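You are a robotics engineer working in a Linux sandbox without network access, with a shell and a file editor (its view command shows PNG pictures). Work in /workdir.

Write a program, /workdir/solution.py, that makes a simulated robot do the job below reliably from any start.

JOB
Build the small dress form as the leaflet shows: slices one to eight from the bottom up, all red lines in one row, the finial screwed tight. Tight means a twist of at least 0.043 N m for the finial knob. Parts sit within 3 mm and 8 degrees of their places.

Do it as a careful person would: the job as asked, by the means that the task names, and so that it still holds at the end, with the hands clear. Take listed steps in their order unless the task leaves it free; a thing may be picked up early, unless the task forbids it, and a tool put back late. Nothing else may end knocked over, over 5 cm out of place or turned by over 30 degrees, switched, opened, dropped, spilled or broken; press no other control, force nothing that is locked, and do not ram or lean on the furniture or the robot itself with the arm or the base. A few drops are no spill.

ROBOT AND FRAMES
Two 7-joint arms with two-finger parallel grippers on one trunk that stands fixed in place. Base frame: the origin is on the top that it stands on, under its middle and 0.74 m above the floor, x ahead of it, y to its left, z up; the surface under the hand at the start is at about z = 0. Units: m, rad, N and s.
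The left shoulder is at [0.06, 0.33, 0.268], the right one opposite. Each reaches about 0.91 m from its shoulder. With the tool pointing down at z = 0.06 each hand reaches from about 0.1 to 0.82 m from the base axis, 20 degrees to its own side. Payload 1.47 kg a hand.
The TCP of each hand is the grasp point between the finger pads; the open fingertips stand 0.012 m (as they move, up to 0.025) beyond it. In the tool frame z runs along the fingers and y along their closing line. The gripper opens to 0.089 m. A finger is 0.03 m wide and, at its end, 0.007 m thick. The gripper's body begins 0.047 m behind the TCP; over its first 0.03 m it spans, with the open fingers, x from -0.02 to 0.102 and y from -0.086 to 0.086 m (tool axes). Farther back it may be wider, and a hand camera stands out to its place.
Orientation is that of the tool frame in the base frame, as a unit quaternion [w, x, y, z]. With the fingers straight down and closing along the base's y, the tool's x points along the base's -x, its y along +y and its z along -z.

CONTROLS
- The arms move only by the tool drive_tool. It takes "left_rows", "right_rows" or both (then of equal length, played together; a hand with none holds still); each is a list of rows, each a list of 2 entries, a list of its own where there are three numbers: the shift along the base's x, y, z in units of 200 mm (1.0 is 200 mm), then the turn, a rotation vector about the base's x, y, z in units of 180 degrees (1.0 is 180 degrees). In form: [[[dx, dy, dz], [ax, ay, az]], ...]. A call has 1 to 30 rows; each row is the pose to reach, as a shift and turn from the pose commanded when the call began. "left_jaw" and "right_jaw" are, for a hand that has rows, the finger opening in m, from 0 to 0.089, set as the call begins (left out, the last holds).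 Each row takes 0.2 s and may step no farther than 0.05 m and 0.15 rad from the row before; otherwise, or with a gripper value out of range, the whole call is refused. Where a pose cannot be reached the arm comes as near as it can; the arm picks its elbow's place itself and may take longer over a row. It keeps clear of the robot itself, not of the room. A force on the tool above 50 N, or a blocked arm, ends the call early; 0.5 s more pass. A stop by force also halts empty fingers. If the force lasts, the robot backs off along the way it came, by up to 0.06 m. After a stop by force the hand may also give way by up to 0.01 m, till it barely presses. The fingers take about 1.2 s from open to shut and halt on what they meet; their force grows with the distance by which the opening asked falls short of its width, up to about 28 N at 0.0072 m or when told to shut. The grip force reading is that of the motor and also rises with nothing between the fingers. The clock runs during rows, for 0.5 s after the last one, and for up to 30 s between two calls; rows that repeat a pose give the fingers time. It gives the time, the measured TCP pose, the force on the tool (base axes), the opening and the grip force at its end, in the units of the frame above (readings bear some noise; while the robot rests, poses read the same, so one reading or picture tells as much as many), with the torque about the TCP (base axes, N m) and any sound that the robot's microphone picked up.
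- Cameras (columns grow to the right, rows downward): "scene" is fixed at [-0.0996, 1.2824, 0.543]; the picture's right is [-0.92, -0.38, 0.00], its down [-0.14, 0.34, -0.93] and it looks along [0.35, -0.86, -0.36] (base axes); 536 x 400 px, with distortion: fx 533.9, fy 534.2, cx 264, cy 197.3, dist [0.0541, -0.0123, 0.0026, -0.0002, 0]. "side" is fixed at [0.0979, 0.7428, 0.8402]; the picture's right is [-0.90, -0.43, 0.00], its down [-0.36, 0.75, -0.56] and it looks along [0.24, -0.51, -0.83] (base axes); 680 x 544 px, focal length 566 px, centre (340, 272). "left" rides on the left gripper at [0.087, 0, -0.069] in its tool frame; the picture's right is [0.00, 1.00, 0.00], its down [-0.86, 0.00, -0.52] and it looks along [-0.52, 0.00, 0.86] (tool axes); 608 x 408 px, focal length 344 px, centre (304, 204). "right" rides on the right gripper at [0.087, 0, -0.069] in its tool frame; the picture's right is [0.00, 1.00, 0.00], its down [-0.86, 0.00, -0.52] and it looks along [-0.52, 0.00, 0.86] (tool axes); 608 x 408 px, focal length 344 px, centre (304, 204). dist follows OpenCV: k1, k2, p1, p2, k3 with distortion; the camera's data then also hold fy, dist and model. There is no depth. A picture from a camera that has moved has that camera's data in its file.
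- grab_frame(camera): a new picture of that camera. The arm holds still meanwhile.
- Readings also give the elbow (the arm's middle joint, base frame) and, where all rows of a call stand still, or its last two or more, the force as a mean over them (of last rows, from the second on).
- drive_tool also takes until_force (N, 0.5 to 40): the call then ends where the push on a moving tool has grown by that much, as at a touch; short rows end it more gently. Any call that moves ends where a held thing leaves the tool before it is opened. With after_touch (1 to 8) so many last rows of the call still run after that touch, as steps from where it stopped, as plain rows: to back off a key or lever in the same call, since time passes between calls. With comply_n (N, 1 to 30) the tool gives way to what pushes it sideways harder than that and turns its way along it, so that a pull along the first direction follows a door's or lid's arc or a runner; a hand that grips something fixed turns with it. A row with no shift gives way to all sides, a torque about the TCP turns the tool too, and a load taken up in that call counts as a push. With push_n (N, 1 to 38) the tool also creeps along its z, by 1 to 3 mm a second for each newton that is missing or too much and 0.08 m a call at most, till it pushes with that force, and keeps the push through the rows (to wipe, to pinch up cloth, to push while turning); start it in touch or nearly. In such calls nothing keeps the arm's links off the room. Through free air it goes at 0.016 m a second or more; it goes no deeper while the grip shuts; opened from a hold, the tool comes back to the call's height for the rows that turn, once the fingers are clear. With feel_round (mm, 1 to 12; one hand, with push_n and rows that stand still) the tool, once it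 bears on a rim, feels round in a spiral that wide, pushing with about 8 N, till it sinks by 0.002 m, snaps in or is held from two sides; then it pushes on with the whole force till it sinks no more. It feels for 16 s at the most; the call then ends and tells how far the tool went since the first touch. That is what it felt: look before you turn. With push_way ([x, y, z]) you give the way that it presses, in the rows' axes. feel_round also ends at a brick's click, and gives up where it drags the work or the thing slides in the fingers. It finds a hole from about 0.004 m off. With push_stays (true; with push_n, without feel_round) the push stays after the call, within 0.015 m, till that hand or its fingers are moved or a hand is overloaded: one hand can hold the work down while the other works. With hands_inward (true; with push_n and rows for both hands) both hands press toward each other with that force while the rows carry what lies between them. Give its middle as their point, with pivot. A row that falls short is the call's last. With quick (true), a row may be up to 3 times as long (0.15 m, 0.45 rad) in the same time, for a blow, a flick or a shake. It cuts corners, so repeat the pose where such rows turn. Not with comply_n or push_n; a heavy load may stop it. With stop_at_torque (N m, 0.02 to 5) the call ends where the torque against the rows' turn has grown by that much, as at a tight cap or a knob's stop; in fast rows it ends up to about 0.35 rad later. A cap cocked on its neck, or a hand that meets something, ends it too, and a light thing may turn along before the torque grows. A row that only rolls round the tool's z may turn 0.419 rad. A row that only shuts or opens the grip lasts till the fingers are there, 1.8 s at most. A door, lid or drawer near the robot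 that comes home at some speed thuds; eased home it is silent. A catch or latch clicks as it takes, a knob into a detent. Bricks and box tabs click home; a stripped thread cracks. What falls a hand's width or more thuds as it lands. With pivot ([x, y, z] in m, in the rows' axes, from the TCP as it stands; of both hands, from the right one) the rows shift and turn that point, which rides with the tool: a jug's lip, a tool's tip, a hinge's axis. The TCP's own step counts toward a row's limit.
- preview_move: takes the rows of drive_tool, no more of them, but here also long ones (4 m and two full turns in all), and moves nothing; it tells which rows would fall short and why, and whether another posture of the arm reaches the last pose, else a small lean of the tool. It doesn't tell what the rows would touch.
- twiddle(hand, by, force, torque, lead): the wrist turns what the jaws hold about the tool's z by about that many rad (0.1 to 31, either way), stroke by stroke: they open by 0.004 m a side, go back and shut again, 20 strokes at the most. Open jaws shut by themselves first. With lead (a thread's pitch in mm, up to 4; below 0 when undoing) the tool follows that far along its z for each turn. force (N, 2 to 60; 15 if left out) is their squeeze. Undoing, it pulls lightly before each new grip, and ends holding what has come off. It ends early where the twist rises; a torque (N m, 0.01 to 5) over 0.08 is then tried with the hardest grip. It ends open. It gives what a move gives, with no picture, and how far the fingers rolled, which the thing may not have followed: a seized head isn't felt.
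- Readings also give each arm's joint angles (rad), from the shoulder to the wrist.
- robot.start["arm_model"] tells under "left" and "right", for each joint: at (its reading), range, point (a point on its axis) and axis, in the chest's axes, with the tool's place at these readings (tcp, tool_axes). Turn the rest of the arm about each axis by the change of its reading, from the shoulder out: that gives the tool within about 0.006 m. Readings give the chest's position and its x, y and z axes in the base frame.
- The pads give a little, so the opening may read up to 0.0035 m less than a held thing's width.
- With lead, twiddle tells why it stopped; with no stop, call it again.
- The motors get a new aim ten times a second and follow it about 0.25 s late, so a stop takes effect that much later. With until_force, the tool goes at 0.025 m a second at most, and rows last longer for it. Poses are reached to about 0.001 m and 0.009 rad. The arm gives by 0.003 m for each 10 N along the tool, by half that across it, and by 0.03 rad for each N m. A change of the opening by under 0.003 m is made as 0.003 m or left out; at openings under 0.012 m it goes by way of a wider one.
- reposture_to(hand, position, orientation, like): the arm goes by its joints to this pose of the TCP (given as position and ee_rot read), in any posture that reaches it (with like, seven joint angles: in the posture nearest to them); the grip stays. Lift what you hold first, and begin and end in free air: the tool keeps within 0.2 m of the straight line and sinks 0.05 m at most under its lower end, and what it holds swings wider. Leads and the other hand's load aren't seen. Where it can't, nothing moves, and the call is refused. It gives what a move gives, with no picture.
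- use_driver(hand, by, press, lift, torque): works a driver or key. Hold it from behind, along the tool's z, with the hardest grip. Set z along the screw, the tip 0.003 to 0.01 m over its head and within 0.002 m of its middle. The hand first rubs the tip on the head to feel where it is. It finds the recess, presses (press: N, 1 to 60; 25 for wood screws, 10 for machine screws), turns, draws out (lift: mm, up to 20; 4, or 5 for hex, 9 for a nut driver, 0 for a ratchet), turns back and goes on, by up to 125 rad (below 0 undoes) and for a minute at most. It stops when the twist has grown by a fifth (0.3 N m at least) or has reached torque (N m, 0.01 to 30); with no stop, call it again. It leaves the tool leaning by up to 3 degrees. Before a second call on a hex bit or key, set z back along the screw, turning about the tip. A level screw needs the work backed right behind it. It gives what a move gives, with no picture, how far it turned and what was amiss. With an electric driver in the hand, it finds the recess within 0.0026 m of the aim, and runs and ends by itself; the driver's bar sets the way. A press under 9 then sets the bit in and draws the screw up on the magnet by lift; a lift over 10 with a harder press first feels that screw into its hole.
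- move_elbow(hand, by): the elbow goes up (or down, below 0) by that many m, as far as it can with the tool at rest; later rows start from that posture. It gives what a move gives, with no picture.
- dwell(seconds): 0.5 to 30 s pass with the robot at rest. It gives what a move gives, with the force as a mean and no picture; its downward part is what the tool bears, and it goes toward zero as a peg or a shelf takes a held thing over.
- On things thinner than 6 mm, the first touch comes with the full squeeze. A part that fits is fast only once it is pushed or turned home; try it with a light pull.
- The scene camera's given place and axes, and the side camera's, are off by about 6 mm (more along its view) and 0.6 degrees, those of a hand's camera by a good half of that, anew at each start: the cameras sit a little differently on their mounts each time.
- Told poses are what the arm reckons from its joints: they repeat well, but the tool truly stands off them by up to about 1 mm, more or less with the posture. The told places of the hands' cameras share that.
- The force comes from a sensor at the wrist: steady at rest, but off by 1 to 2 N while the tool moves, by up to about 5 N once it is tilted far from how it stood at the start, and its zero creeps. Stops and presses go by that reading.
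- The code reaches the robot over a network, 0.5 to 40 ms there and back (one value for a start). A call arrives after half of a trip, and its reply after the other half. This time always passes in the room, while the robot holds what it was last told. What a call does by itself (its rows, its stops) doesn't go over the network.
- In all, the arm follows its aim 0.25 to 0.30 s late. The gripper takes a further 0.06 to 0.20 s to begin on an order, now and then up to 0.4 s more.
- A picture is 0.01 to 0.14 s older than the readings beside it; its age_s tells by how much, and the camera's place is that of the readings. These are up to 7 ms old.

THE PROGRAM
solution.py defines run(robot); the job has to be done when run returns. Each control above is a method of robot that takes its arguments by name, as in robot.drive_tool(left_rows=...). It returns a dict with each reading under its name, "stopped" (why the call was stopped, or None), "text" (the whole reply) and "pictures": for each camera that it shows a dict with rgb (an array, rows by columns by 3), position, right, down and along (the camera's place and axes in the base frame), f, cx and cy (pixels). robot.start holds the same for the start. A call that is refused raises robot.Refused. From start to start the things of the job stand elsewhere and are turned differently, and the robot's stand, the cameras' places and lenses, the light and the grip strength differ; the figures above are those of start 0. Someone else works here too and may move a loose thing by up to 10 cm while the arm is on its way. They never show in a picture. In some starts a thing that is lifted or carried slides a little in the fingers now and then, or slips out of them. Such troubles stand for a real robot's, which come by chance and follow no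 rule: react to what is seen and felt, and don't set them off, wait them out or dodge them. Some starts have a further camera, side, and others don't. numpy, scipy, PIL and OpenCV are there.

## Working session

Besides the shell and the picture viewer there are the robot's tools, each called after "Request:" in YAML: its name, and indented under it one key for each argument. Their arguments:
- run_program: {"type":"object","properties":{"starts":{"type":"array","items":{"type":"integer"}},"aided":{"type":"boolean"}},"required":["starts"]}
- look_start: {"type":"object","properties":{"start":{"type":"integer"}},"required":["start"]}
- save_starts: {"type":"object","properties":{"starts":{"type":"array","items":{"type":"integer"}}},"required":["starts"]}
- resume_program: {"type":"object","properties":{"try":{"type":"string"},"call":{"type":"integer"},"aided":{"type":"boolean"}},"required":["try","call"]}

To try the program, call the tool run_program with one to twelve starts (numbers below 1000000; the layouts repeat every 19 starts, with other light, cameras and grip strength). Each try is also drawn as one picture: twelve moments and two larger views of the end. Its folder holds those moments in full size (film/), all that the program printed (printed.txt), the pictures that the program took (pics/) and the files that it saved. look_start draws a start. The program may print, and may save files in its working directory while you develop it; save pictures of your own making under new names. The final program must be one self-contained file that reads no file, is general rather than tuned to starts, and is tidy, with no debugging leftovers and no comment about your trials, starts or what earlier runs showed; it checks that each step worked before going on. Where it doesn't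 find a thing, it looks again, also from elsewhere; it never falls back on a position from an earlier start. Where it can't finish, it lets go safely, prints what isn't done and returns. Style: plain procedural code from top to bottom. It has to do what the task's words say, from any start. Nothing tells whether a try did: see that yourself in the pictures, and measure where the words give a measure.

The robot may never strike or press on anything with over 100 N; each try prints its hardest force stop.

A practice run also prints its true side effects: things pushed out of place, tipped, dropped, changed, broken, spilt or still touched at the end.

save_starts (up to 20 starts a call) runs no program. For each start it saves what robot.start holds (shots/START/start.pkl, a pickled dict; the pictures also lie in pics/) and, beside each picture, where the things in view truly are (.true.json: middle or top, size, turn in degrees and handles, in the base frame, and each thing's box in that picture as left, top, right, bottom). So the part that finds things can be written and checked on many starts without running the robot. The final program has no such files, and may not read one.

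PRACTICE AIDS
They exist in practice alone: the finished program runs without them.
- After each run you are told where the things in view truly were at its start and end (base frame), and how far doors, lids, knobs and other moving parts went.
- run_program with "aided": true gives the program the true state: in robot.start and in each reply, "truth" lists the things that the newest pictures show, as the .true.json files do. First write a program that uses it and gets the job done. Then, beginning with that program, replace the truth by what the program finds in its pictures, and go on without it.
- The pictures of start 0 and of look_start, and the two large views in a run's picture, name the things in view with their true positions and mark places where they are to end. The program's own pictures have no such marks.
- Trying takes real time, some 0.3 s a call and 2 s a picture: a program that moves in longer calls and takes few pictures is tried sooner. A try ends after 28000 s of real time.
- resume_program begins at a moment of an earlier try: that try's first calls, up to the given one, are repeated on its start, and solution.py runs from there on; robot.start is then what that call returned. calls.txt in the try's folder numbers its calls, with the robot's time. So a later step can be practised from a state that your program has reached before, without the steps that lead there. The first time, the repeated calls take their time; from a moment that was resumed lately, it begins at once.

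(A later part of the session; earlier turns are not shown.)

```bash
cd /workdir && cat src/f_fit.py src/g_find.py src/g_tumbled.py
```

```text
# ---------------------------------------------------------------- fitting a part's outline to pictures

def told_camera(picture):
    T = shift(*picture["position"])
    T[:3, :3] = Rotation.from_matrix(np.column_stack([picture[k] for k in ("right", "down", "along")])).as_matrix()
    return T


def make_view(picture, tool, mount, jaw):
    return {"rgb": picture["rgb"].astype(np.float32), "f": picture["f"], "centre": (picture["cx"], picture["cy"]),
            "tool": tool, "mount": mount, "jaw": jaw, "covers": []}


def camera_of(view):
    return view["tool"] @ view["mount"]


def project(view, points, T=np.eye(4)):
    local = apply(inverse(camera_of(view)) @ T, points)
    return local[..., :2] / np.maximum(local[..., 2:], 0.005) * view["f"] + view["centre"]


def cast(view, pixel, z):
    """The point at height z that a pixel shows."""
    camera = camera_of(view)
    ray = camera[:3, :3] @ np.append((np.asarray(pixel) - view["centre"]) / view["f"], 1)
    return camera[:3, 3] + ray * (z - camera[2, 3]) / min(ray[2], -1e-6)


def pixels(image, places):
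    flat = np.asarray(places, np.float32).reshape(-1, 2)
    padded = np.resize(flat, (len(flat) // 1024 + 1, 1024, 2))
    values = cv2.remap(image, padded, None, cv2.INTER_LINEAR, borderMode=cv2.BORDER_REPLICATE)
    return values.reshape(-1, *image.shape[2:])[:len(flat)].reshape(*np.shape(places)[:-1], *image.shape[2:])


def hull_of(places):
    return cv2.convexHull(places.astype(np.float32), returnPoints=False)[:, 0]


def depth_inside(hull, places):
    """How deep pixels lie inside a convex polygon (negative outside)."""
    inward = unit((np.roll(hull, -1, 0) - hull)[:, ::-1] * [-1, 1])
    return (places @ inward.T - (hull * inward).sum(1)).min(1)


def finger_covers(view):
    """Polygons that the two fingers hide."""
    tip, half = fingertip(view["jaw"]), view["jaw"] / 2
    covers = []
    for side in (-1, 1):
        corners = [[x, side * (half + y), tip + z] for x in (-0.016, 0.016)
                   for y, z in ((0, 0), (0.007, 0), (0, -0.05), (0.016, -0.05))]
        places = project(view, corners, view["tool"])
        covers.append(places[hull_of(places)])
    return covers


def in_sight(view, places, margin=3.0):
    size = np.array(view["rgb"].shape[1::-1])
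    seen = np.all((places > margin) & (places < size - 1 - margin), axis=1)
    for cover in finger_covers(view) + view["covers"]:
        seen &= depth_inside(cover, places) < -margin
    return seen


def outline(view, model, T, spacing=3.0):
    """Points on the part's visible edges, with their pixels and their normals in the picture."""
    vertices = model["vertices"]
    places = project(view, vertices, T)
    eye = apply(inverse(T), camera_of(view)[:3, 3])
    ends, red, owners, hulls = [], [], [], []
    for number, piece in enumerate(model["pieces"]):
        hull = piece["index"][hull_of(places[piece["index"]])]
        sight = unit(eye - vertices[piece["edges"][:, 0]])
        facing = np.einsum("ek,efk->ef", sight, piece["normals"]).min(1) > 0.12
        ends += [np.column_stack([hull, np.roll(hull, -1)]), piece["edges"][facing]]
        red += [np.zeros(len(hull), bool), piece["red"][facing]]
        owners.append(np.full(len(hull) + facing.sum(), number))
        hulls.append(places[hull])
    ends, red, owners = np.vstack(ends), np.concatenate(red), np.concatenate(owners)
    along = places[ends[:, 1]] - places[ends[:, 0]]
    length = np.linalg.norm(along, axis=1)
    passed = np.cumsum(length)
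    marks = np.arange(min(spacing, passed[-1]) / 2, passed[-1], max(spacing, passed[-1] / 600))
    edge = np.searchsorted(passed, marks)
    part = (1 - (passed[edge] - marks) / length[edge])[:, None]
    points = vertices[ends[edge, 0]] * (1 - part) + vertices[ends[edge, 1]] * part
    places = project(view, points, T)
    seen = in_sight(view, places)
    share = seen.mean()
    owner, bases = owners[edge], np.array([piece["base"] for piece in model["pieces"]])
    for number, hull in enumerate(hulls):
        behind = (owner != number) & ((owner < number) == (eye[2] > bases[np.maximum(owner, number)]))
        seen[behind] &= depth_inside(hull, places[behind]) < -1.5
    edge = edge[seen]
    return {"points": points[seen], "places": places[seen], "normals": unit(along[edge, ::-1] * [1, -1]),
            "red": red[edge], "share": share}


def edge_profiles(view, line, reach):
    """The strength of colour steps along each normal, every half pixel within reach."""
    offsets = np.arange(-reach - 2, reach + 2.1, 0.5)
    across = line["normals"][:, ::-1] * [1, -1]
    places = (line["places"][:, None, None] + offsets[:, None, None] * line["normals"][:, None, None]
              + np.array([-1.2, 0, 1.2])[:, None] * across[:, None, None])
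    colours = pixels(view["rgb"], places).mean(2)
    taps = np.arange(-4, 5) * np.exp(-np.arange(-4, 5) ** 2 / 4.5)
    steps = np.lib.stride_tricks.sliding_window_view(colours, 9, axis=1) @ (2 * taps / (taps @ np.arange(-4, 5)))
    strength = np.where(line["red"][:, None], np.maximum(steps @ RED, 0), np.linalg.norm(steps, axis=2))
    level = colours.mean((1, 2))[:, None]
    return offsets[4:-4], strength * np.sqrt(150 / (level + 30))


def find_edges(view, line, reach):
    """For each outline point, how far along its normal the likeliest edge lies, and a weight."""
    offsets, strength = edge_profiles(view, line, reach)
    before, here, after = strength[:, :-2], strength[:, 1:-1], strength[:, 2:]
    merit = np.where((here >= before) & (here > after), here ** 0.7 * np.exp(-(offsets[1:-1] / reach) ** 2), 0)
    rows, best = np.arange(len(merit)), merit.argmax(1)
    before, here, after = before[rows, best], here[rows, best], after[rows, best]
    offset = offsets[1:-1][best] + 0.25 * (before - after) / np.minimum(before - 2 * here + after, -1e-6)
    weight = (merit[rows, best] > 0) * here ** 2 / (here ** 2 + 8.0 ** 2)
    return np.clip(offset, -reach, reach), weight / (1 + (3 * offset / reach) ** 2) ** 2


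def edge_maps(view):
    """For eight directions, how clearly each pixel shows an edge across that direction (0 to 1)."""
    if "maps" not in view:
        smooth = cv2.GaussianBlur(view["rgb"], (0, 0), 1.1)
        across, down = (cv2.Sobel(smooth, cv2.CV_32F, dx, 1 - dx, scale=1 / 8) for dx in (1, 0))
        xx, xy, yy = (cv2.transform(a * b, np.ones((1, 3))) for a, b in ((across, across), (across, down), (down, down)))
        steps = np.array([np.sqrt(np.abs(c * c * xx + 2 * c * s * xy + s * s * yy)) for c, s in
                          np.float32([(np.cos(angle), np.sin(angle)) for angle in np.arange(8) * np.pi / 8])])
        view["maps"] = np.maximum(steps - np.roll(steps, 4, 0), 0) / (steps + 3)
    return view["maps"]


def outline_scores(view, line, moves):
    """How well the outline lies on edges when it is moved by each of these whole pixel steps."""
    maps = edge_maps(view)
    _, height, width = maps.shape
    direction = np.round(np.arctan2(*line["normals"].T[::-1]) * 8 / np.pi).astype(int) % 8
    columns, rows = np.round(line["places"]).astype(int).T
    columns, rows = np.clip(columns + moves[:, :1], 0, width - 1), np.clip(rows + moves[:, 1:], 0, height - 1)
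    return maps.ravel()[(direction * height + rows) * width + columns].mean(1)


def find_shift(view, line, reach):
    """The pixel step within reach that best lays the whole outline on edges, and its score."""
    steps = np.arange(-reach, reach + 1)
    moves = np.stack(np.meshgrid(steps, steps), 2).reshape(-1, 2)
    scores = outline_scores(view, line, moves)
    return moves[scores.argmax()], scores.max()


def twist(step):
    return shift(*step[:3]) @ turn(*step[3:])


def edge_terms(view, model, T, reach):
    """The outline's errors and weights, and its slopes for small motions of the part, the camera and the tool."""
    line = outline(view, model, T)
    if len(line["points"]) < 12:
        return np.zeros(0), np.zeros(0), np.zeros((0, 18))
    if reach > 9:
        move, score = find_shift(view, line, reach)
        error = line["normals"] @ move
        weight = np.full(len(error), 8 * (score > 0.25) / len(error))
    else:
        error, weight = find_edges(view, line, reach)
    seen_from = inverse(camera_of(view)) @ T
    points = apply(seen_from, line["points"])
    depth, normals = points[:, 2:], line["normals"]
    gradient = view["f"] / depth * np.hstack([normals, -(normals * points[:, :2]).sum(1, keepdims=True) / depth])
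    slopes = []
    for frame, sign in ((inverse(seen_from), 1), (np.eye(4), -1), (view["mount"], -1)):
        way = sign * gradient @ frame[:3, :3].T
        slopes += [way, np.cross(apply(frame, points), way)]
    return error, weight, np.hstack(slopes)


def refine(views, name, T, slack, reaches=(6, 5, 4, 3, 2, 2), mount_slack=(1e-7,) * 6):
    """Fits a part's pose, and if it is given slack the camera's mount, to pictures of one hand.

    A slack tells how far each of x, y, z and the three turns may be off. Returns the pose and the mount.
    """
    count = 12 + 6 * len(views)
    spread = np.concatenate([slack, mount_slack, np.tile([0.0004] * 3 + [0.0008] * 3, len(views))])
    state = np.zeros(count)
    for reach in reaches:
        normal, pull = np.diag(spread ** -2.0), -state / spread ** 2
        for k, view in enumerate(views):
            index = np.r_[:12, 12 + 6 * k:18 + 6 * k]
            if reach > 9:
                edge_maps(view)
            moved = {**view, "mount": view["mount"] @ twist(state[6:12]), "tool": view["tool"] @ twist(state[index[12:]])}
            error, weight, slopes = edge_terms(moved, MODELS[name], T @ twist(state[:6]), reach)
            normal[np.ix_(index, index)] += slopes.T @ (slopes * weight[:, None])
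            pull[index] += slopes.T @ (weight * error)
        state += np.linalg.solve(normal, pull)
    return T @ twist(state[:6]), views[0]["mount"] @ twist(state[6:12])


def mark_shades(view, mark, poses):
    """For each pose of a part, the picture's pattern at the place of its mark, without its level and contrast."""
    local = (inverse(camera_of(view)) @ poses).astype(np.float32)
    x, y, z = (local[:, :3, :3] @ mark["points"].T.astype(np.float32) + local[:, :3, 3:]).swapaxes(0, 1)
    scale = view["f"] / np.maximum(z, 0.005)
    places = np.stack([x * scale + view["centre"][0], y * scale + view["centre"][1]], 2)
    shade = pixels(cv2.transform(view["rgb"], mark["colour"][None]), places)
    shade -= shade.mean(1, keepdims=True)
    return shade / np.sqrt((shade ** 2).sum(1, keepdims=True) + 9 * shade.shape[1])


def mark_score(view, mark, poses):
    """For each pose of a part, how well the picture shows its mark there (-1 to 1)."""
    return mark_shades(view, mark, poses) @ mark["ink"]


def edge_score(view, name, T):
    """How well the picture shows the part's outline at this pose (0 to 1)."""
    line = outline(view, MODELS[name], T)
    return find_shift(view, line, 1)[1] if line["share"] > 0.35 and len(line["points"]) > 12 else 0.0


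def middle_of(name, T):
    return apply(T, MODELS[name]["rise"] / 2 * UP)


def best_shift(view, name, T, reach):
    """The level shift of T, within reach (m), at which the part's outline fits best: (score, pose)."""
    line, middle = outline(view, MODELS[name], T), middle_of(name, T)
    if len(line["points"]) <= 12:
        return -1.0, T
    move, score = find_shift(view, line, int(reach * view["f"] / np.linalg.norm(middle - camera_of(view)[:3, 3])) + 1)
    return score, shift(*(cast(view, project(view, middle) + move, middle[2]) - middle)) @ T


def search(view, name, T, reach, yaws=(0.0,)):
    """The pose, within reach of T and turned by one of the yaws, whose outline fits best."""
    return max((best_shift(view, name, T @ turn(0, 0, yaw), reach) for yaw in yaws), key=lambda found: found[0])[1]


# ---------------------------------------------------------------- recognising parts

def dark_spots(view, channel, size, z, sign=1):
    """Places at height z that look dark (with sign -1, light) in a colour channel over about this radius, by rank."""
    eye = camera_of(view)[:3, 3]
    scale = min(1.0, 4.5 * (eye[2] - z) / (size * view["f"]))
    weight = np.ones(view["rgb"].shape[:2], np.float32)
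    for cover in finger_covers(view) + view["covers"]:
        cv2.fillConvexPoly(weight, np.round(cover).astype(np.int32), 0.0)
    weight = cv2.erode(weight, np.ones((7, 7)))
    shade, weight = (cv2.GaussianBlur(cv2.resize(image, None, fx=scale, fy=scale, interpolation=cv2.INTER_AREA), (0, 0), 2.7)
                     for image in (sign * np.log(view["rgb"][..., channel] + 12) * weight, weight))
    xx, xy, yy = (cv2.Sobel(shade / (weight + 1e-4), cv2.CV_32F, 2 - k, k, scale=0.25) for k in range(3))
    depth = (xx + yy - np.hypot(xx - yy, 2 * xy)) * (weight > 0.6)
    rows, columns = np.nonzero((depth == cv2.dilate(depth, np.ones((7, 7)))) & (depth > 0.002))
    found = (np.column_stack([columns, rows])[np.argsort(-depth[rows, columns])] + 0.5) / scale - 0.5
    places = np.array([cast(view, pixel, z) for pixel in found]).reshape(-1, 3)
    length = np.linalg.norm(places - eye, axis=1)
    return places[(length < 0.55) & (eye[2] - z > 0.6 * length)]


def level_poses(places, yaws):
    poses = np.tile(np.eye(4), (len(places), len(yaws), 1, 1))
    poses[..., :3, :3] = Rotation.from_rotvec(np.outer(yaws, UP)).as_matrix()
    poses[..., :3, 3] = np.asarray(places)[:, None]
    return poses.reshape(-1, 4, 4)


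def measure(views, name, T, reach, tilt=0.002):
    """Fits a part that stands within reach of T to the views."""
    keyed = MODELS[name]["period"] > 0
    T = search(views[-1], name, T, reach, np.radians([0, -5, 5, -10, 10]) if keyed else [0])
    return refine(views, name, T, [0.003, 0.003, 0.003, tilt, tilt, 0.1 if keyed else 1e-5])[0]


def slice_guesses(view, names, place):
    """Names and poses of the slices whose digit may be the dark patch at this place."""
    poses = level_poses(place + np.mgrid[-3:4, -3:4, :1].reshape(3, -1).T * 0.0013, np.arange(36) * np.pi / 18)
    grid = MODELS[SLICES[0]]["mark"]
    shades, guesses = mark_shades(view, grid, poses @ shift(*-grid["anchor"])), []
    for name in names:
        mark = MODELS[name]["mark"]
        scores = shades @ mark["ink"]
        first = scores.argmax()
        second = np.argmax(scores * (poses[:, :3, 0] @ poses[first, :3, 0] < 0))
        guesses += [(scores[k], name, poses[k] @ shift(*-mark["anchor"])) for k in (first, second)]
    guesses.sort(key=lambda guess: -guess[0])
    return [(name, T) for score, name, T in guesses[:4] if score > max(0.7, guesses[0][0] - 0.15)]


def outline_guess(view, name, place):
    """The pose at which a dark part would best explain the dark patch at this place."""
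    model = MODELS[name]
    T = shift(*place - model["rise"] / 2 * UP)
    T = search(view, name, T, 0.3 * model["radius"] + 0.004, np.arange(12 if name == "plate" else 1) * np.pi / 12)
    if name == "stem":
        return search(view, name, T, 0.001, np.arange(6) * np.pi / 12)
    if model["period"]:
        yaws = np.arange(120) * np.pi / 60
        tries = T @ level_poses(np.zeros((1, 3)), yaws if name == "foot" else yaws[np.abs(np.sin(yaws)) < 0.2])
        return tries[mark_score(view, model["mark"], tries).argmax()]
    return T


def is_material(name, shade):
    """Whether the logarithm of a colour suits the black foot, the brass finial or the brown wooden parts."""
    reddish, yellowish = shade[:2] - shade[1:]
    return reddish < 0.2 if name == "foot" else reddish > 0.08 and (yellowish > 0.62) == (name == "finial")


def figure(view, name, T):
    """How cleanly a dark part's silhouette parts from its surroundings (0 to 1); 0 if the colour isn't the part's."""
    places = project(view, MODELS[name]["vertices"], T)
    low, high = places.min(0), places.max(0)
    grid = (low + high) / 2 + np.mgrid[-0.7:0.7:24j, -0.7:0.7:24j].reshape(2, -1).T * (high - low)
    grid = grid[in_sight(view, grid)]
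    pieces = [places[piece["index"]] for piece in MODELS[name]["pieces"]]
    depth = np.max([depth_inside(piece[hull_of(piece)], grid) for piece in pieces], 0) / (high - low).mean()
    colours = np.log(pixels(view["rgb"], grid) + 8)
    inside, outside = colours[depth > 0.02], colours[(depth < -0.02) & (depth > -0.15)]
    if min(len(inside), len(outside)) < 20:
        return 0.0
    own, around = np.median(inside, 0), np.median(outside, 0)
    if not is_material(name, own) or own[2] > around[2] - 0.1:
        return 0.0
    way = (np.eye(3) - 0.8 / 3) @ (own - around)
    between = way @ (own + around) / 2
    return max(0.0, np.mean(inside @ way > between) - np.mean(outside @ way > between))


def likeness(view, name, T):
    """How clearly the view shows this loose part at this pose: 1 to 2, or 0 if it doesn't."""
    signs = [mark_score(view, MODELS[name]["mark"], T[None])[0]] if MODELS[name]["mark"] else []
    if name not in SLICES and not (name == "plate" and signs[0] > 0.88):
        signs.insert(0, figure(view, name, T))
    edge = edge_score(view, name, T)
    if edge < 0.42 or signs[0] < 0.6 or signs[-1] < 0.45 or edge + np.mean(signs) < (1.25 if name == "stem" else 1.33):
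        return 0.0
    return edge + np.mean(signs) - 0.1 * (name == "stem")


def recognise(view, names, floor, allowed):
    """Sightings (likeness, name, pose, view) of upright parts at about this floor height, at places that are allowed."""
    guesses = []
    for group, channel, size, z, most in ((SLICES, 0, 0.005, 0.018, 24), (["plate"], 2, 0.03, 0.006, 5),
                                          (["stem", "neck block", "finial"], 2, 0.013, 0.01, 8), (["foot"], 2, 0.05, 0.009, 3)):
        wanted = [name for name in group if name in names]
        places = dark_spots(view, channel, size, floor + z) if wanted else np.zeros((0, 3))
        for place in places[allowed(places)][:most]:
            guesses += (slice_guesses(view, wanted, place) if group is SLICES else
                        [(name, outline_guess(view, name, place)) for name in wanted])
    sightings = []
    for name, T in guesses:
        if edge_score(view, name, search(view, name, T, 0.002, [0, -0.1, 0.1])) > 0.33:
            T = measure([view], name, T, 0.004)
            sightings.append((likeness(view, name, T), name, T, view))
    view.pop("maps", None)
    return [sighting for sighting in sightings if sighting[0] > 0]


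def roughness(view, points):
    """How steeply the picture changes at each point: small on bare wood or felt, nan where it is hidden."""
    shade = cv2.GaussianBlur(np.log(view["rgb"] + 20), (0, 0), 1.3)
    slope = np.hypot(*(cv2.Sobel(shade, cv2.CV_32F, dx, 1 - dx, scale=1 / 8) for dx in (1, 0))).max(2)
    places = project(view, points)
    seen = in_sight(view, places.reshape(-1, 2)).reshape(places.shape[:-1])
    return np.where(seen, pixels(slope, places), np.nan)


def covered_by(view, name, T):
    """The view with what this part hides left out."""
    places = project(view, MODELS[name]["vertices"], T)
    return {**view, "covers": [places[hull_of(places)]]}


# ---------------------------------------------------------------- recognising a part that has tumbled

def attitudes(step, spins):
    """Rotations that point a part's z every way, about step apart, each spun round z in so many ways."""
    rank, spin = np.mgrid[:int(4 * np.pi / step ** 2), :spins].reshape(2, -1)
    slope, bearing = np.arccos(1 - 2 * rank / rank.max()), 2.4 * rank
    return Rotation.from_euler("ZYZ", np.column_stack([bearing, slope, 2 * np.pi * spin / spins - bearing])).as_matrix()


def resting_poses(view, name, anchor, places, floor, turns):
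    """The part in each attitude on the floor, with its anchor where the view shows each of the places."""
    eye = camera_of(view)[:3, 3]
    rays = np.reshape(places, (-1, 1, 3)) - eye
    height = floor - (turns[:, 2] @ (MODELS[name]["vertices"] - anchor).T).min(1)
    poses = np.tile(np.eye(4), (len(rays), len(turns), 1, 1))
    poses[..., :3, :3] = turns
    poses[..., :3, 3] = eye + rays * (height[:, None] - eye[2]) / rays[..., 2:] - turns @ anchor
    return poses.reshape(-1, 4, 4)


def face_guesses(view, name, floor, allowed):
    """For each spot that may belong to a face of a slice or the plate, the poses that best explain it."""
    eye, turns, guesses = camera_of(view)[:3, 3], attitudes(0.25, 36), []
    for side, mark in zip((1, -1), MODELS[name]["faces"]):
        places = dark_spots(view, 0, 0.005, floor + 0.02, -np.sign(mark["colour"][0]))
        for place in places[allowed(places)][:24]:
            facing = turns[side * turns[:, :, 2] @ unit(eye - place) > 0.55]
            near = place + np.mgrid[-1:2, -1:2, :1].reshape(3, -1).T * 0.0013
            poses = resting_poses(view, name, mark["anchor"], near, floor + 0.003, facing)
            scores = mark_score(view, mark, poses).reshape(len(near), -1)
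            best = np.argsort(-scores.max(0))[:60]
            guesses.append((scores.max(), poses[scores.argmax(0)[best] * len(facing) + best]))
    return [poses for score, poses in sorted(guesses, key=lambda guess: -guess[0])[:4] if score > 0.6]


def blob_guesses(view, name, floor, allowed):
    """For each patch that has the colour of a small round part, that part in all attitudes."""
    places, anchor = dark_spots(view, 2, 0.013, floor + 0.012), MODELS[name]["rise"] / 2 * UP
    return [resting_poses(view, name, anchor, place, floor, attitudes(0.33, 1)) for place in places[allowed(places)][:8]
            if is_material(name, np.log(np.median(pixels(view["rgb"], project(view, place + MODELS[name]["body"] * [0.6, 0.6, 0])), 0) + 8))]


def fit_freely(views, name, T):
    return refine(views, name, T, [0.008] * 3 + [0.2, 0.2, 0.2 if name in LINED else 1e-5], (8, 7, 6, 5, 4, 3, 2, 2))[0]


def tumbled_likeness(view, name, T):
    """How clearly the view shows the part at this pose, whichever side it is seen from (about 0 to 2)."""
    if name not in LINED:
        return edge_score(view, name, T) + figure(view, name, T)
    sight = unit(apply(inverse(T), camera_of(view)[:3, 3]))[2]
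    mark = mark_score(view, MODELS[name]["faces"][int(sight < 0)], T[None])[0] if abs(sight) > 0.35 else 0.6
    return edge_score(view, name, T) + mark


def tumbled_guesses(view, name, floor, allowed):
    """Poses in any attitude at which the view seems to show the part, the likeliest first."""
    guesses = []
    for poses in (face_guesses if name in LINED else blob_guesses)(view, name, floor, allowed):
        found = sorted((best_shift(view, name, T, 0.003 if name in LINED else 0.007) for T in poses), key=lambda f: -f[0])
        guesses += [fit_freely([view], name, T) for score, T in found[:5] if score > 0.25]
    return sorted(guesses, key=lambda T: -tumbled_likeness(view, name, T))
```

```bash
cd /workdir && cat src/h_survey.py src/i_setup.py src/j_grasp.py
```

```text
# ---------------------------------------------------------------- looking round

def fixed_balls(job):
    """What stands on the table and may hide a part: the arms' columns, the camera stand and the form."""
    columns = [arm["balls"][arm["link"] == 0] for arm in job["arm"].values()]
    return np.vstack([*columns, pedestal_balls()[:20], form_balls(job)])


def on_open_table(job, places):
    """Which places lie on the table, clear of the robot, the leaflet and the form."""
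    aside, ahead = places[:, 1] - job["room"]["middle"], job["room"]["leaflet"] - places[:, 0]
    free = ball_gaps(places[:, None], 0.012, fixed_balls(job)) > 0
    return free & (places[:, 0] > -0.05) & (ahead > np.where(np.abs(aside) < 0.25, -0.01, -0.15)) & (aside > -0.68)


def table_spots(job, x, y, reach_x, reach_y):
    """A grid of places round (x, y) at which a part might stand."""
    spots = np.mgrid[x - reach_x:x + reach_x:0.025, y - reach_y:y + reach_y:0.025, 0.02:0.021].reshape(3, -1).T
    return spots[on_open_table(job, spots)]


def spots_shown(job, hand, tool, spots, distance):
    """Which spots the hand's camera would show well from this pose."""
    view = {**job["lens"][hand], "tool": tool, "mount": job["mount"][hand], "jaw": jaw_of(job, hand), "covers": []}
    eye, balls = camera_of(view)[:3, 3], fixed_balls(job)
    rays = spots - eye
    length = np.linalg.norm(rays, axis=1)
    shown = in_sight(view, project(view, spots), 0.035 * view["f"] / distance)
    shown &= (length < 1.25 * distance) & (rays[:, 2] < -0.72 * length)
    along = np.clip(unit(rays) @ (balls[:, :3] - eye).T, 0, length[:, None] - 0.02)
    passing = np.sqrt(np.abs(((balls[:, :3] - eye) ** 2).sum(1) - along * (2 * unit(rays) @ (balls[:, :3] - eye).T - along)))
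    return shown & np.all(passing > balls[:, 3] + 0.01, axis=1)


def views_over(job, hand, spots, distance):
    """Moves the hand from one vantage to the next till its camera has shown the spots, and yields each view."""
    rng, tools = job["chance"], []
    for spot in spots[rng.integers(0, len(spots), 120)] if len(spots) else ():
        inward = job["arm"][hand]["point"][0] - spot
        tool = pointing_down(*spot, np.arctan2(inward[1], inward[0]) + rng.uniform(-1.9, 1.9), rng.uniform(-0.3, 0.3))
        camera = tool @ job["mount"][hand]
        tools.append(shift(*(spot - apply(camera, [0, -0.12 * distance, distance]))) @ tool)
    if not tools:
        return
    Q, gaps = postures(job, hand, np.array(tools)[:, None])
    tools, Q = np.array(tools)[gaps > 0.015], Q[gaps > 0.015]
    shown = np.array([spots_shown(job, hand, tool, spots, distance) for tool in tools]).reshape(len(tools), len(spots))
    while shown.sum(1).max(initial=0) > min(2, len(spots) // 4):
        best = np.argmax(shown.sum(1) / (4 + np.abs(Q - joints(job, hand)).max(1)))
        if travel(job, hand, tools[best], Q[best]):
            yield look(job, hand)
            shown[:, shown[best]] = False
        shown[best] = False


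def hands_near(job, y):
    return HANDS if y > job["room"]["middle"] else HANDS[::-1]


def views_round(job, T, height=0.0, distance=0.27):
    """Yields views of the table at some height: round the pose T if there is one, then all over."""
    middle = job["room"]["middle"]
    areas = [] if T is None else [(hand, T[0, 3], T[1, 3], 0.125, 0.125) for hand in hands_near(job, T[1, 3])]
    for reach_x, reach_y in ((0.26, 0.22), (0.36, 0.34)):
        areas += [(hand, 0.26, middle + side * reach_y, reach_x, reach_y) for hand, side in (("right", -1), ("left", 1))]
    for hand, *area in areas:
        park(job, other_hand(hand))
        yield from views_over(job, hand, table_spots(job, *area) + height * UP, distance)


def loose_parts(job):
    return ORDER[ORDER.index(job["top"]) + 1:]


def whereabouts(job):
    """The likeliest pose of each loose part that has been seen, and the view of it. No two share a place."""
    found = {}
    for _, name, T, view in sorted(job["sightings"], key=lambda sighting: -sighting[0]):
        if name not in found and all(np.linalg.norm((T - other)[:2, 3]) > 0.018 for other, _ in found.values()):
            found[name] = T, view
    return found


def forget(job, name):
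    job["sightings"] = [sighting for sighting in job["sightings"] if sighting[1] != name]


def look_for(job, names, T=None):
    """Looks round till these parts have been seen. True if they have."""
    views = views_round(job, T)
    while not set(names) <= set(whereabouts(job)):
        view = next(views, None)
        if view is None:
            return False
        job["sightings"] += recognise(view, loose_parts(job), 0.003, lambda places: on_open_table(job, places))
    return True


def find_form(job):
    """Looks for the foot, or for the highest slice on it. True if found."""
    name = "foot" if SEATS[job["top"]] < SEATS["slice 1"] else min(job["top"], "slice 8", key=ORDER.index)
    start = shift(0.3, 0.06, 0) if job["form"] is None else job["form"]
    for view in views_round(job, start, SEATS[name], 0.36 - 0.6 * SEATS[name]):
        found = recognise(view, [name], SEATS[name], lambda places: on_open_table({**job, "form": None}, places))
        if found:
            T = max(found, key=lambda sighting: sighting[0])[2]
            job["form"] = upright(T[0, 3], T[1, 3], 0, yaw_of(T))
            return True
    return False


# ---------------------------------------------------------------- getting ready

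def new_job(robot):
    """All that is known about the robot and the work. The room is taken as tight till it has been seen."""
    job = {"robot": robot, "now": dict(robot.start), "chance": np.random.default_rng(0),
           "arm": {hand: build_arm(robot.start, hand) for hand in HANDS},
           "form": None, "top": "foot", "sightings": [], "tried grips": [], "tried ways": []}
    arm, pictures = job["arm"]["right"], robot.start["pictures"]
    reached = np.min(ball_centres(arm, joints(job, "right"))[0, :, 1] - arm["balls"][:, 3])
    job["room"] = {"leaflet": 0.42, "middle": min(0.225, reached + WALL - 0.01)}
    job["told mount"] = {hand: inverse(tool_pose(job, hand)) @ told_camera(pictures[hand]) for hand in HANDS}
    job["mount"] = dict(job["told mount"])
    job["lens"] = {hand: make_view(pictures[hand], None, None, 0) for hand in HANDS}
    return job


def leaflet_edge(job, views):
    """How far ahead the leaflet begins: where, behind the foot, the yellow of the wood gives way to paper."""
    room = job["room"]
    points = np.moveaxis(np.mgrid[room["leaflet"] - 0.05:0.62:0.005, -0.08:0.081:0.01, :1], 0, -1)[:, :, 0]
    points[..., 1] += room["middle"]
    yellow = []
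    for view in views:
        places = project(view, points)
        seen = in_sight(view, places.reshape(-1, 2)).reshape(places.shape[:2])
        yellow.append(np.ma.array(np.log(pixels(view["rgb"], places) + 8) @ [1, 0, -1], mask=~seen))
    profile = np.ma.median(np.ma.hstack(yellow), axis=1).filled(0.0)
    drop = np.convolve(profile, [-0.25] * 4 + [0.25] * 4, "valid")
    return points[4 + drop.argmax(), 0, 0] - 0.012 if drop.max() > 0.15 else room["leaflet"]


def calibrate(job, hand):
    """Views the foot from all round to learn how the hand's camera truly sits. False if the foot didn't stay."""
    x, y, _ = job["form"][:3, 3]
    vantages = [(0.9, 0.08), (1.7, 0.2), (2.5, 0.07), (3.0, 0.1), (-2.5, 0.2), (-1.7, 0.08), (-0.9, 0.16), (0, 0.1)]
    tools = np.array([pointing_down(x, y, 0.01, yaw, lean) @ shift(0, 0, -back)
                      for yaw, back in vantages for lean in (0, 0.35, -0.3)])
    Q, gaps = postures(job, hand, tools[:, None], "table")
    chosen = np.argmax(gaps.reshape(-1, 3) > 0.012, axis=1) + 3 * np.arange(len(vantages))
    views = []
    for k in chosen[np.argsort(-Q[chosen, 6] * np.sign(joints(job, hand)[6]))]:
        if gaps[k] > 0.012 and travel(job, hand, tools[k], Q[k]):
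            views.append(look(job, hand))
            if edge_score(views[-1], "foot", measure(views[-1:], "foot", job["form"], 0.025, 0.02)) < 0.35:
                return False
    if len(views) < 4:
        return False
    T, mount = refine(views, "foot", job["form"], [0.01, 0.01, 0.0005, 0.002, 0.002, 0.1],
                      (25, 10, 9, 9, 7, 6, 5, 4, 3, 2, 2), [0.005] * 3 + [0.01] * 3)
    views = [{**view, "mount": mount} for view in views]
    if min(edge_score(view, "foot", T) for view in views) < 0.45:
        return False
    job["mount"][hand], job["form"] = mount, upright(T[0, 3], T[1, 3], 0, yaw_of(T))
    job["room"]["leaflet"] = leaflet_edge(job, views)
    return True


def get_ready(job):
    """Finds the foot, calibrates both hand cameras on it and surveys the parts. True if building can begin."""
    for hand in HANDS:
        set_jaw(job, hand, 0.02)
    if not find_form(job):
        return False
    x, y, _ = job["form"][:3, 3]
    job["room"] = {"leaflet": max(job["room"]["leaflet"] - 0.01, x + 0.12), "middle": y}
    for hand in HANDS:
        for attempt in range(5):
            park(job, other_hand(hand))
            if calibrate(job, hand):
                break
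            if attempt == 4 or not find_form(job):
                return False
    look_for(job, loose_parts(job))
    return True


# ---------------------------------------------------------------- taking a part

LEANS = (0.3, -0.3, 0.45, -0.45, 0.6)


def grips(name, leans):
    """Ways to hold a part, each (the tool's pose in the part's frame, the width held, a drawback).

    Keyed parts are held by their pegs, round ones by the body.
    """
    model = MODELS[name]
    over = model["rise"] + 0.001
    if not model["period"]:
        holds = [(0, 0.0055, yaw, off, 2 * model["radius"], 0.3 * abs(off))
                 for yaw in np.arange(12) * np.pi / 6 for off in ((0, 0.007, -0.007) if leans == (0,) else (0,))]
    elif name in ("stem", "slice 8"):
        holds = [(0, over, yaw, 0, 0.0102 if name == "stem" else 0.008, 0) for yaw in np.arange(4) * np.pi / 2]
    else:
        holds = [(-0.00065, over, yaw, 0, 0.0316, 0) for yaw in (np.pi / 2, -np.pi / 2)]
        holds += [(-0.012, over, yaw + side, 0, 0.009, 0.011) for yaw in (-0.5, 0, 0.5) for side in (0, np.pi)]
    return [(pointing_down(x, 0, z + 0.005 * abs(np.sin(lean)), yaw, lean)
             @ shift(off + 0.01 * np.sign(lean), 0, -fingertip(width)), width, drawback + 0.01 * abs(lean))
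            for x, z, yaw, off, width, drawback in holds for lean in leans]


def seat_of(job, name):
    return job["form"] @ shift(0, 0, SEATS[name])


def seat_turns(name):
    """The turns about the form's axis with which a part may be brought to its seat."""
    return [turn(0, 0, yaw) for yaw in np.arange(0, 6.2, MODELS[name]["period"] or np.pi / 6)]


def seat_stroke(name, seat, held):
    """The tool's poses for setting a part on: beside and above the seat, on it, and any rolls needed there."""
    tool = seat @ inverse(held)
    aside = apply(held, MODELS[name]["body"])[:, 0].max() + 0.012
    rolled = [seat @ turn(0, 0, -roll) @ inverse(held) for roll in (0.8, 1.6) if name == "neck block"]
    return [shift(0, 0, 0.05) @ tool @ shift(-max(aside, 0.03), 0, 0), tool, *rolled]


def crowding(view, name, T, tools, width):
    """For each tool pose, how much stands where the fingers would come down beside a round part."""
    x, y = np.meshgrid(np.arange(-0.018, 0.0181, 0.002), width / 2 + np.arange(0.001, 0.017, 0.002))
    prints = np.vstack([np.column_stack([x.ravel(), side * y.ravel(), np.full(x.size, 0.022)]) for side in (1, -1)])
    slope = roughness(covered_by(view, name, T), np.array([apply(tool, prints) for tool in tools]))
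    return np.maximum(np.nan_to_num(slope, nan=0.03) - 0.025, 0).mean(1)


def tried(job, hand, tools):
    """For each tool pose, a drawback that grows each time that this hand has tried it at this step of the job."""
    earlier = [tool for who, tool in job["tried grips"] if who == hand]
    return sum(0.02 * (np.abs(tools - tool).max((1, 2)) < 0.1) for tool in earlier)


def choose_grip(job, hand, name, leans, to_seat):
    """The hand's best grip on a part as (tool in the part's frame, width, posture above it), or None."""
    T, view = whereabouts(job)[name]
    options, widths, drawbacks = (np.array(column) for column in zip(*grips(name, leans)))
    tools = T @ options
    Q, gaps = postures(job, hand, np.stack([tools @ shift(0, 0, -0.07), tools], 1), "table")
    if to_seat and MODELS[name]["period"]:
        strokes = [seat_stroke(name, seat_of(job, name) @ spin, inverse(G)) for G in options for spin in seat_turns(name)]
        gaps = np.minimum(gaps, postures(job, hand, strokes, "form")[1].reshape(len(options), -1).max(1))
    elif to_seat:
        strokes = [seat_stroke(name, seat_of(job, name) @ spin, inverse(options[0])) for spin in seat_turns(name)]
        gaps = np.minimum(gaps, postures(job, hand, strokes, "form")[1].max())
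    if not MODELS[name]["period"]:
        drawbacks = drawbacks + 1.5 * crowding(view, name, T, tools, widths[0])
    merit = np.minimum(gaps, 0.015) - drawbacks - 0.0005 * np.abs(Q[:, 6]) - tried(job, hand, tools)
    best = first_reachable(job, hand, Q, merit, gaps > 0)
    return None if best is None else (options[best], widths[best], Q[best])


def back_off(job, hand, distance=0.06):
    return glide(job, hand, tool_pose(job, hand) @ shift(0, 0, -distance), 0.015)


def holding(job, hand, width):
    return abs(jaw_of(job, hand) - width) < 0.003


def let_go(job, hand):
    set_jaw(job, hand, jaw_of(job, hand) + 0.012)
    back_off(job, hand)


def pick(job, hand, name, G, width, posture):
    """Measures a part from close by and takes it. Gives its pose in the tool's frame, or None."""
    T = whereabouts(job)[name][0]
    set_jaw(job, hand, width + 0.012)
    job["tried grips"].append((hand, T @ G))
    if not travel(job, hand, T @ G @ shift(0, 0, -0.07), posture):
        return None
    forget(job, name)
    views = [look(job, hand)]
    T = measure(views, name, T, 0.012)
    if not likeness(views[0], name, T):
        back_off(job, hand, 0.03)
        return None
    glide(job, hand, T @ G @ shift(0, 0, -0.03), 0.012, until_force=6)
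    views.append(look(job, hand))
    T = measure(views, name, T, 0.003)
    if edge_score(views[1], name, T) < 0.35:
        back_off(job, hand)
        return None
    T = upright(T[0, 3], T[1, 3], TRAY * (T[2, 3] > TRAY / 2), yaw_of(T))
    glide(job, hand, T @ G, 0.005, until_force=6)
    if np.linalg.norm((T @ G - tool_pose(job, hand))[:3, 3]) < 0.0025:
        set_jaw(job, hand, 0)
        held = inverse(tool_pose(job, hand)) @ T
        if holding(job, hand, width):
            back_off(job, hand)
            return held if holding(job, hand, width) else None
        set_jaw(job, hand, width + 0.012)
    back_off(job, hand)
    return None


def lower(job, hand, goal, force):
    """Sinks slowly to just under goal, or till the tool meets something. Gives the height left above goal."""
    rows = rows_to(job, hand, shift(0, 0, -0.003) @ goal, 0.001)
    across, spin = rows[-1]
    rows = [([*across[:2] * min(1, (k + 1) / 3), move[2]], spin * min(1, (k + 1) / 3)) for k, (move, _) in enumerate(rows)]
    drive(job, hand, rows, until_force=force)
    return (tool_pose(job, hand) - goal)[2, 3]


def free_spots(job, hand, name):
    """A few bare places, well within the hand's reach, that have room for the part; the roomiest first."""
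    room, step = job["room"], 0.0025
    grid = np.stack(np.mgrid[0.05:0.6:step, room["middle"] - 0.55:room["middle"] + 0.45:step, 0.004:0.005], 3)[:, :, 0]
    spots = grid.reshape(-1, 3)
    away = cdist(spots[:, :2], [job["arm"][hand]["point"][0, :2], job["arm"][other_hand(hand)]["point"][0, :2],
                                (0.05, 0), job["form"][:2, 3], whereabouts(job)[name][0][:2, 3]])
    aside = spots[:, 1] - room["middle"]
    handy = np.all(away[:, :4] > [0.22, 0.22, 0.16, 0.15], axis=1) & (away[:, 0] < 0.55) & (aside < 0.37) \
        & ((spots[:, 0] < room["leaflet"] - 0.05) | (np.abs(aside) > 0.33)) & (spots[:, 0] < room["leaflet"] + 0.08)
    for wanted in (handy & (away[:, 4] < 0.28), handy):
        for view in views_over(job, hand, spots[wanted][::97], 0.33):
            bare = (roughness(view, grid) < 0.04).astype(np.uint8)
            space = cv2.distanceTransform(bare, cv2.DIST_L2, 5).ravel() * step
            space *= wanted & (np.linalg.norm(spots - camera_of(view)[:3, 3], axis=1) < 0.4)
            fit = np.argsort(-space)[:np.sum(space > max(MODELS[name]["radius"] + 0.007, 0.035))]
            if len(fit):
                return [shift(x, y, 0) for x, y, _ in spots[fit[::len(fit) // 5 + 1]]]
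    return []


def put_down(job, hand, name, held, width, places):
    """Stands the held part on the table at the first of these poses that the hand can serve, turned as suits it."""
    for place in places:
        poses = place @ level_poses(np.zeros((1, 3)), np.arange(12) * np.pi / 6)
        tools = poses @ inverse(held)
        Q, gaps = postures(job, hand, np.stack([shift(0, 0, 0.06) @ tools, tools, tools @ shift(0, 0, -0.06)], 1), "table")
        best = np.argmax(np.minimum(gaps, 0.03) - 0.001 * np.abs(Q - joints(job, hand)).max(1))
        if gaps[best] > (0.005 if place is not places[-1] else -0.003) \
                and travel(job, hand, shift(0, 0, 0.06) @ tools[best], Q[best]):
            glide(job, hand, shift(0, 0, 0.016) @ tools[best], 0.012, until_force=6)
            lower(job, hand, tools[best], 4)
            let_go(job, hand)
            return poses[best]
        if not holding(job, hand, width):
            break
    return None
```

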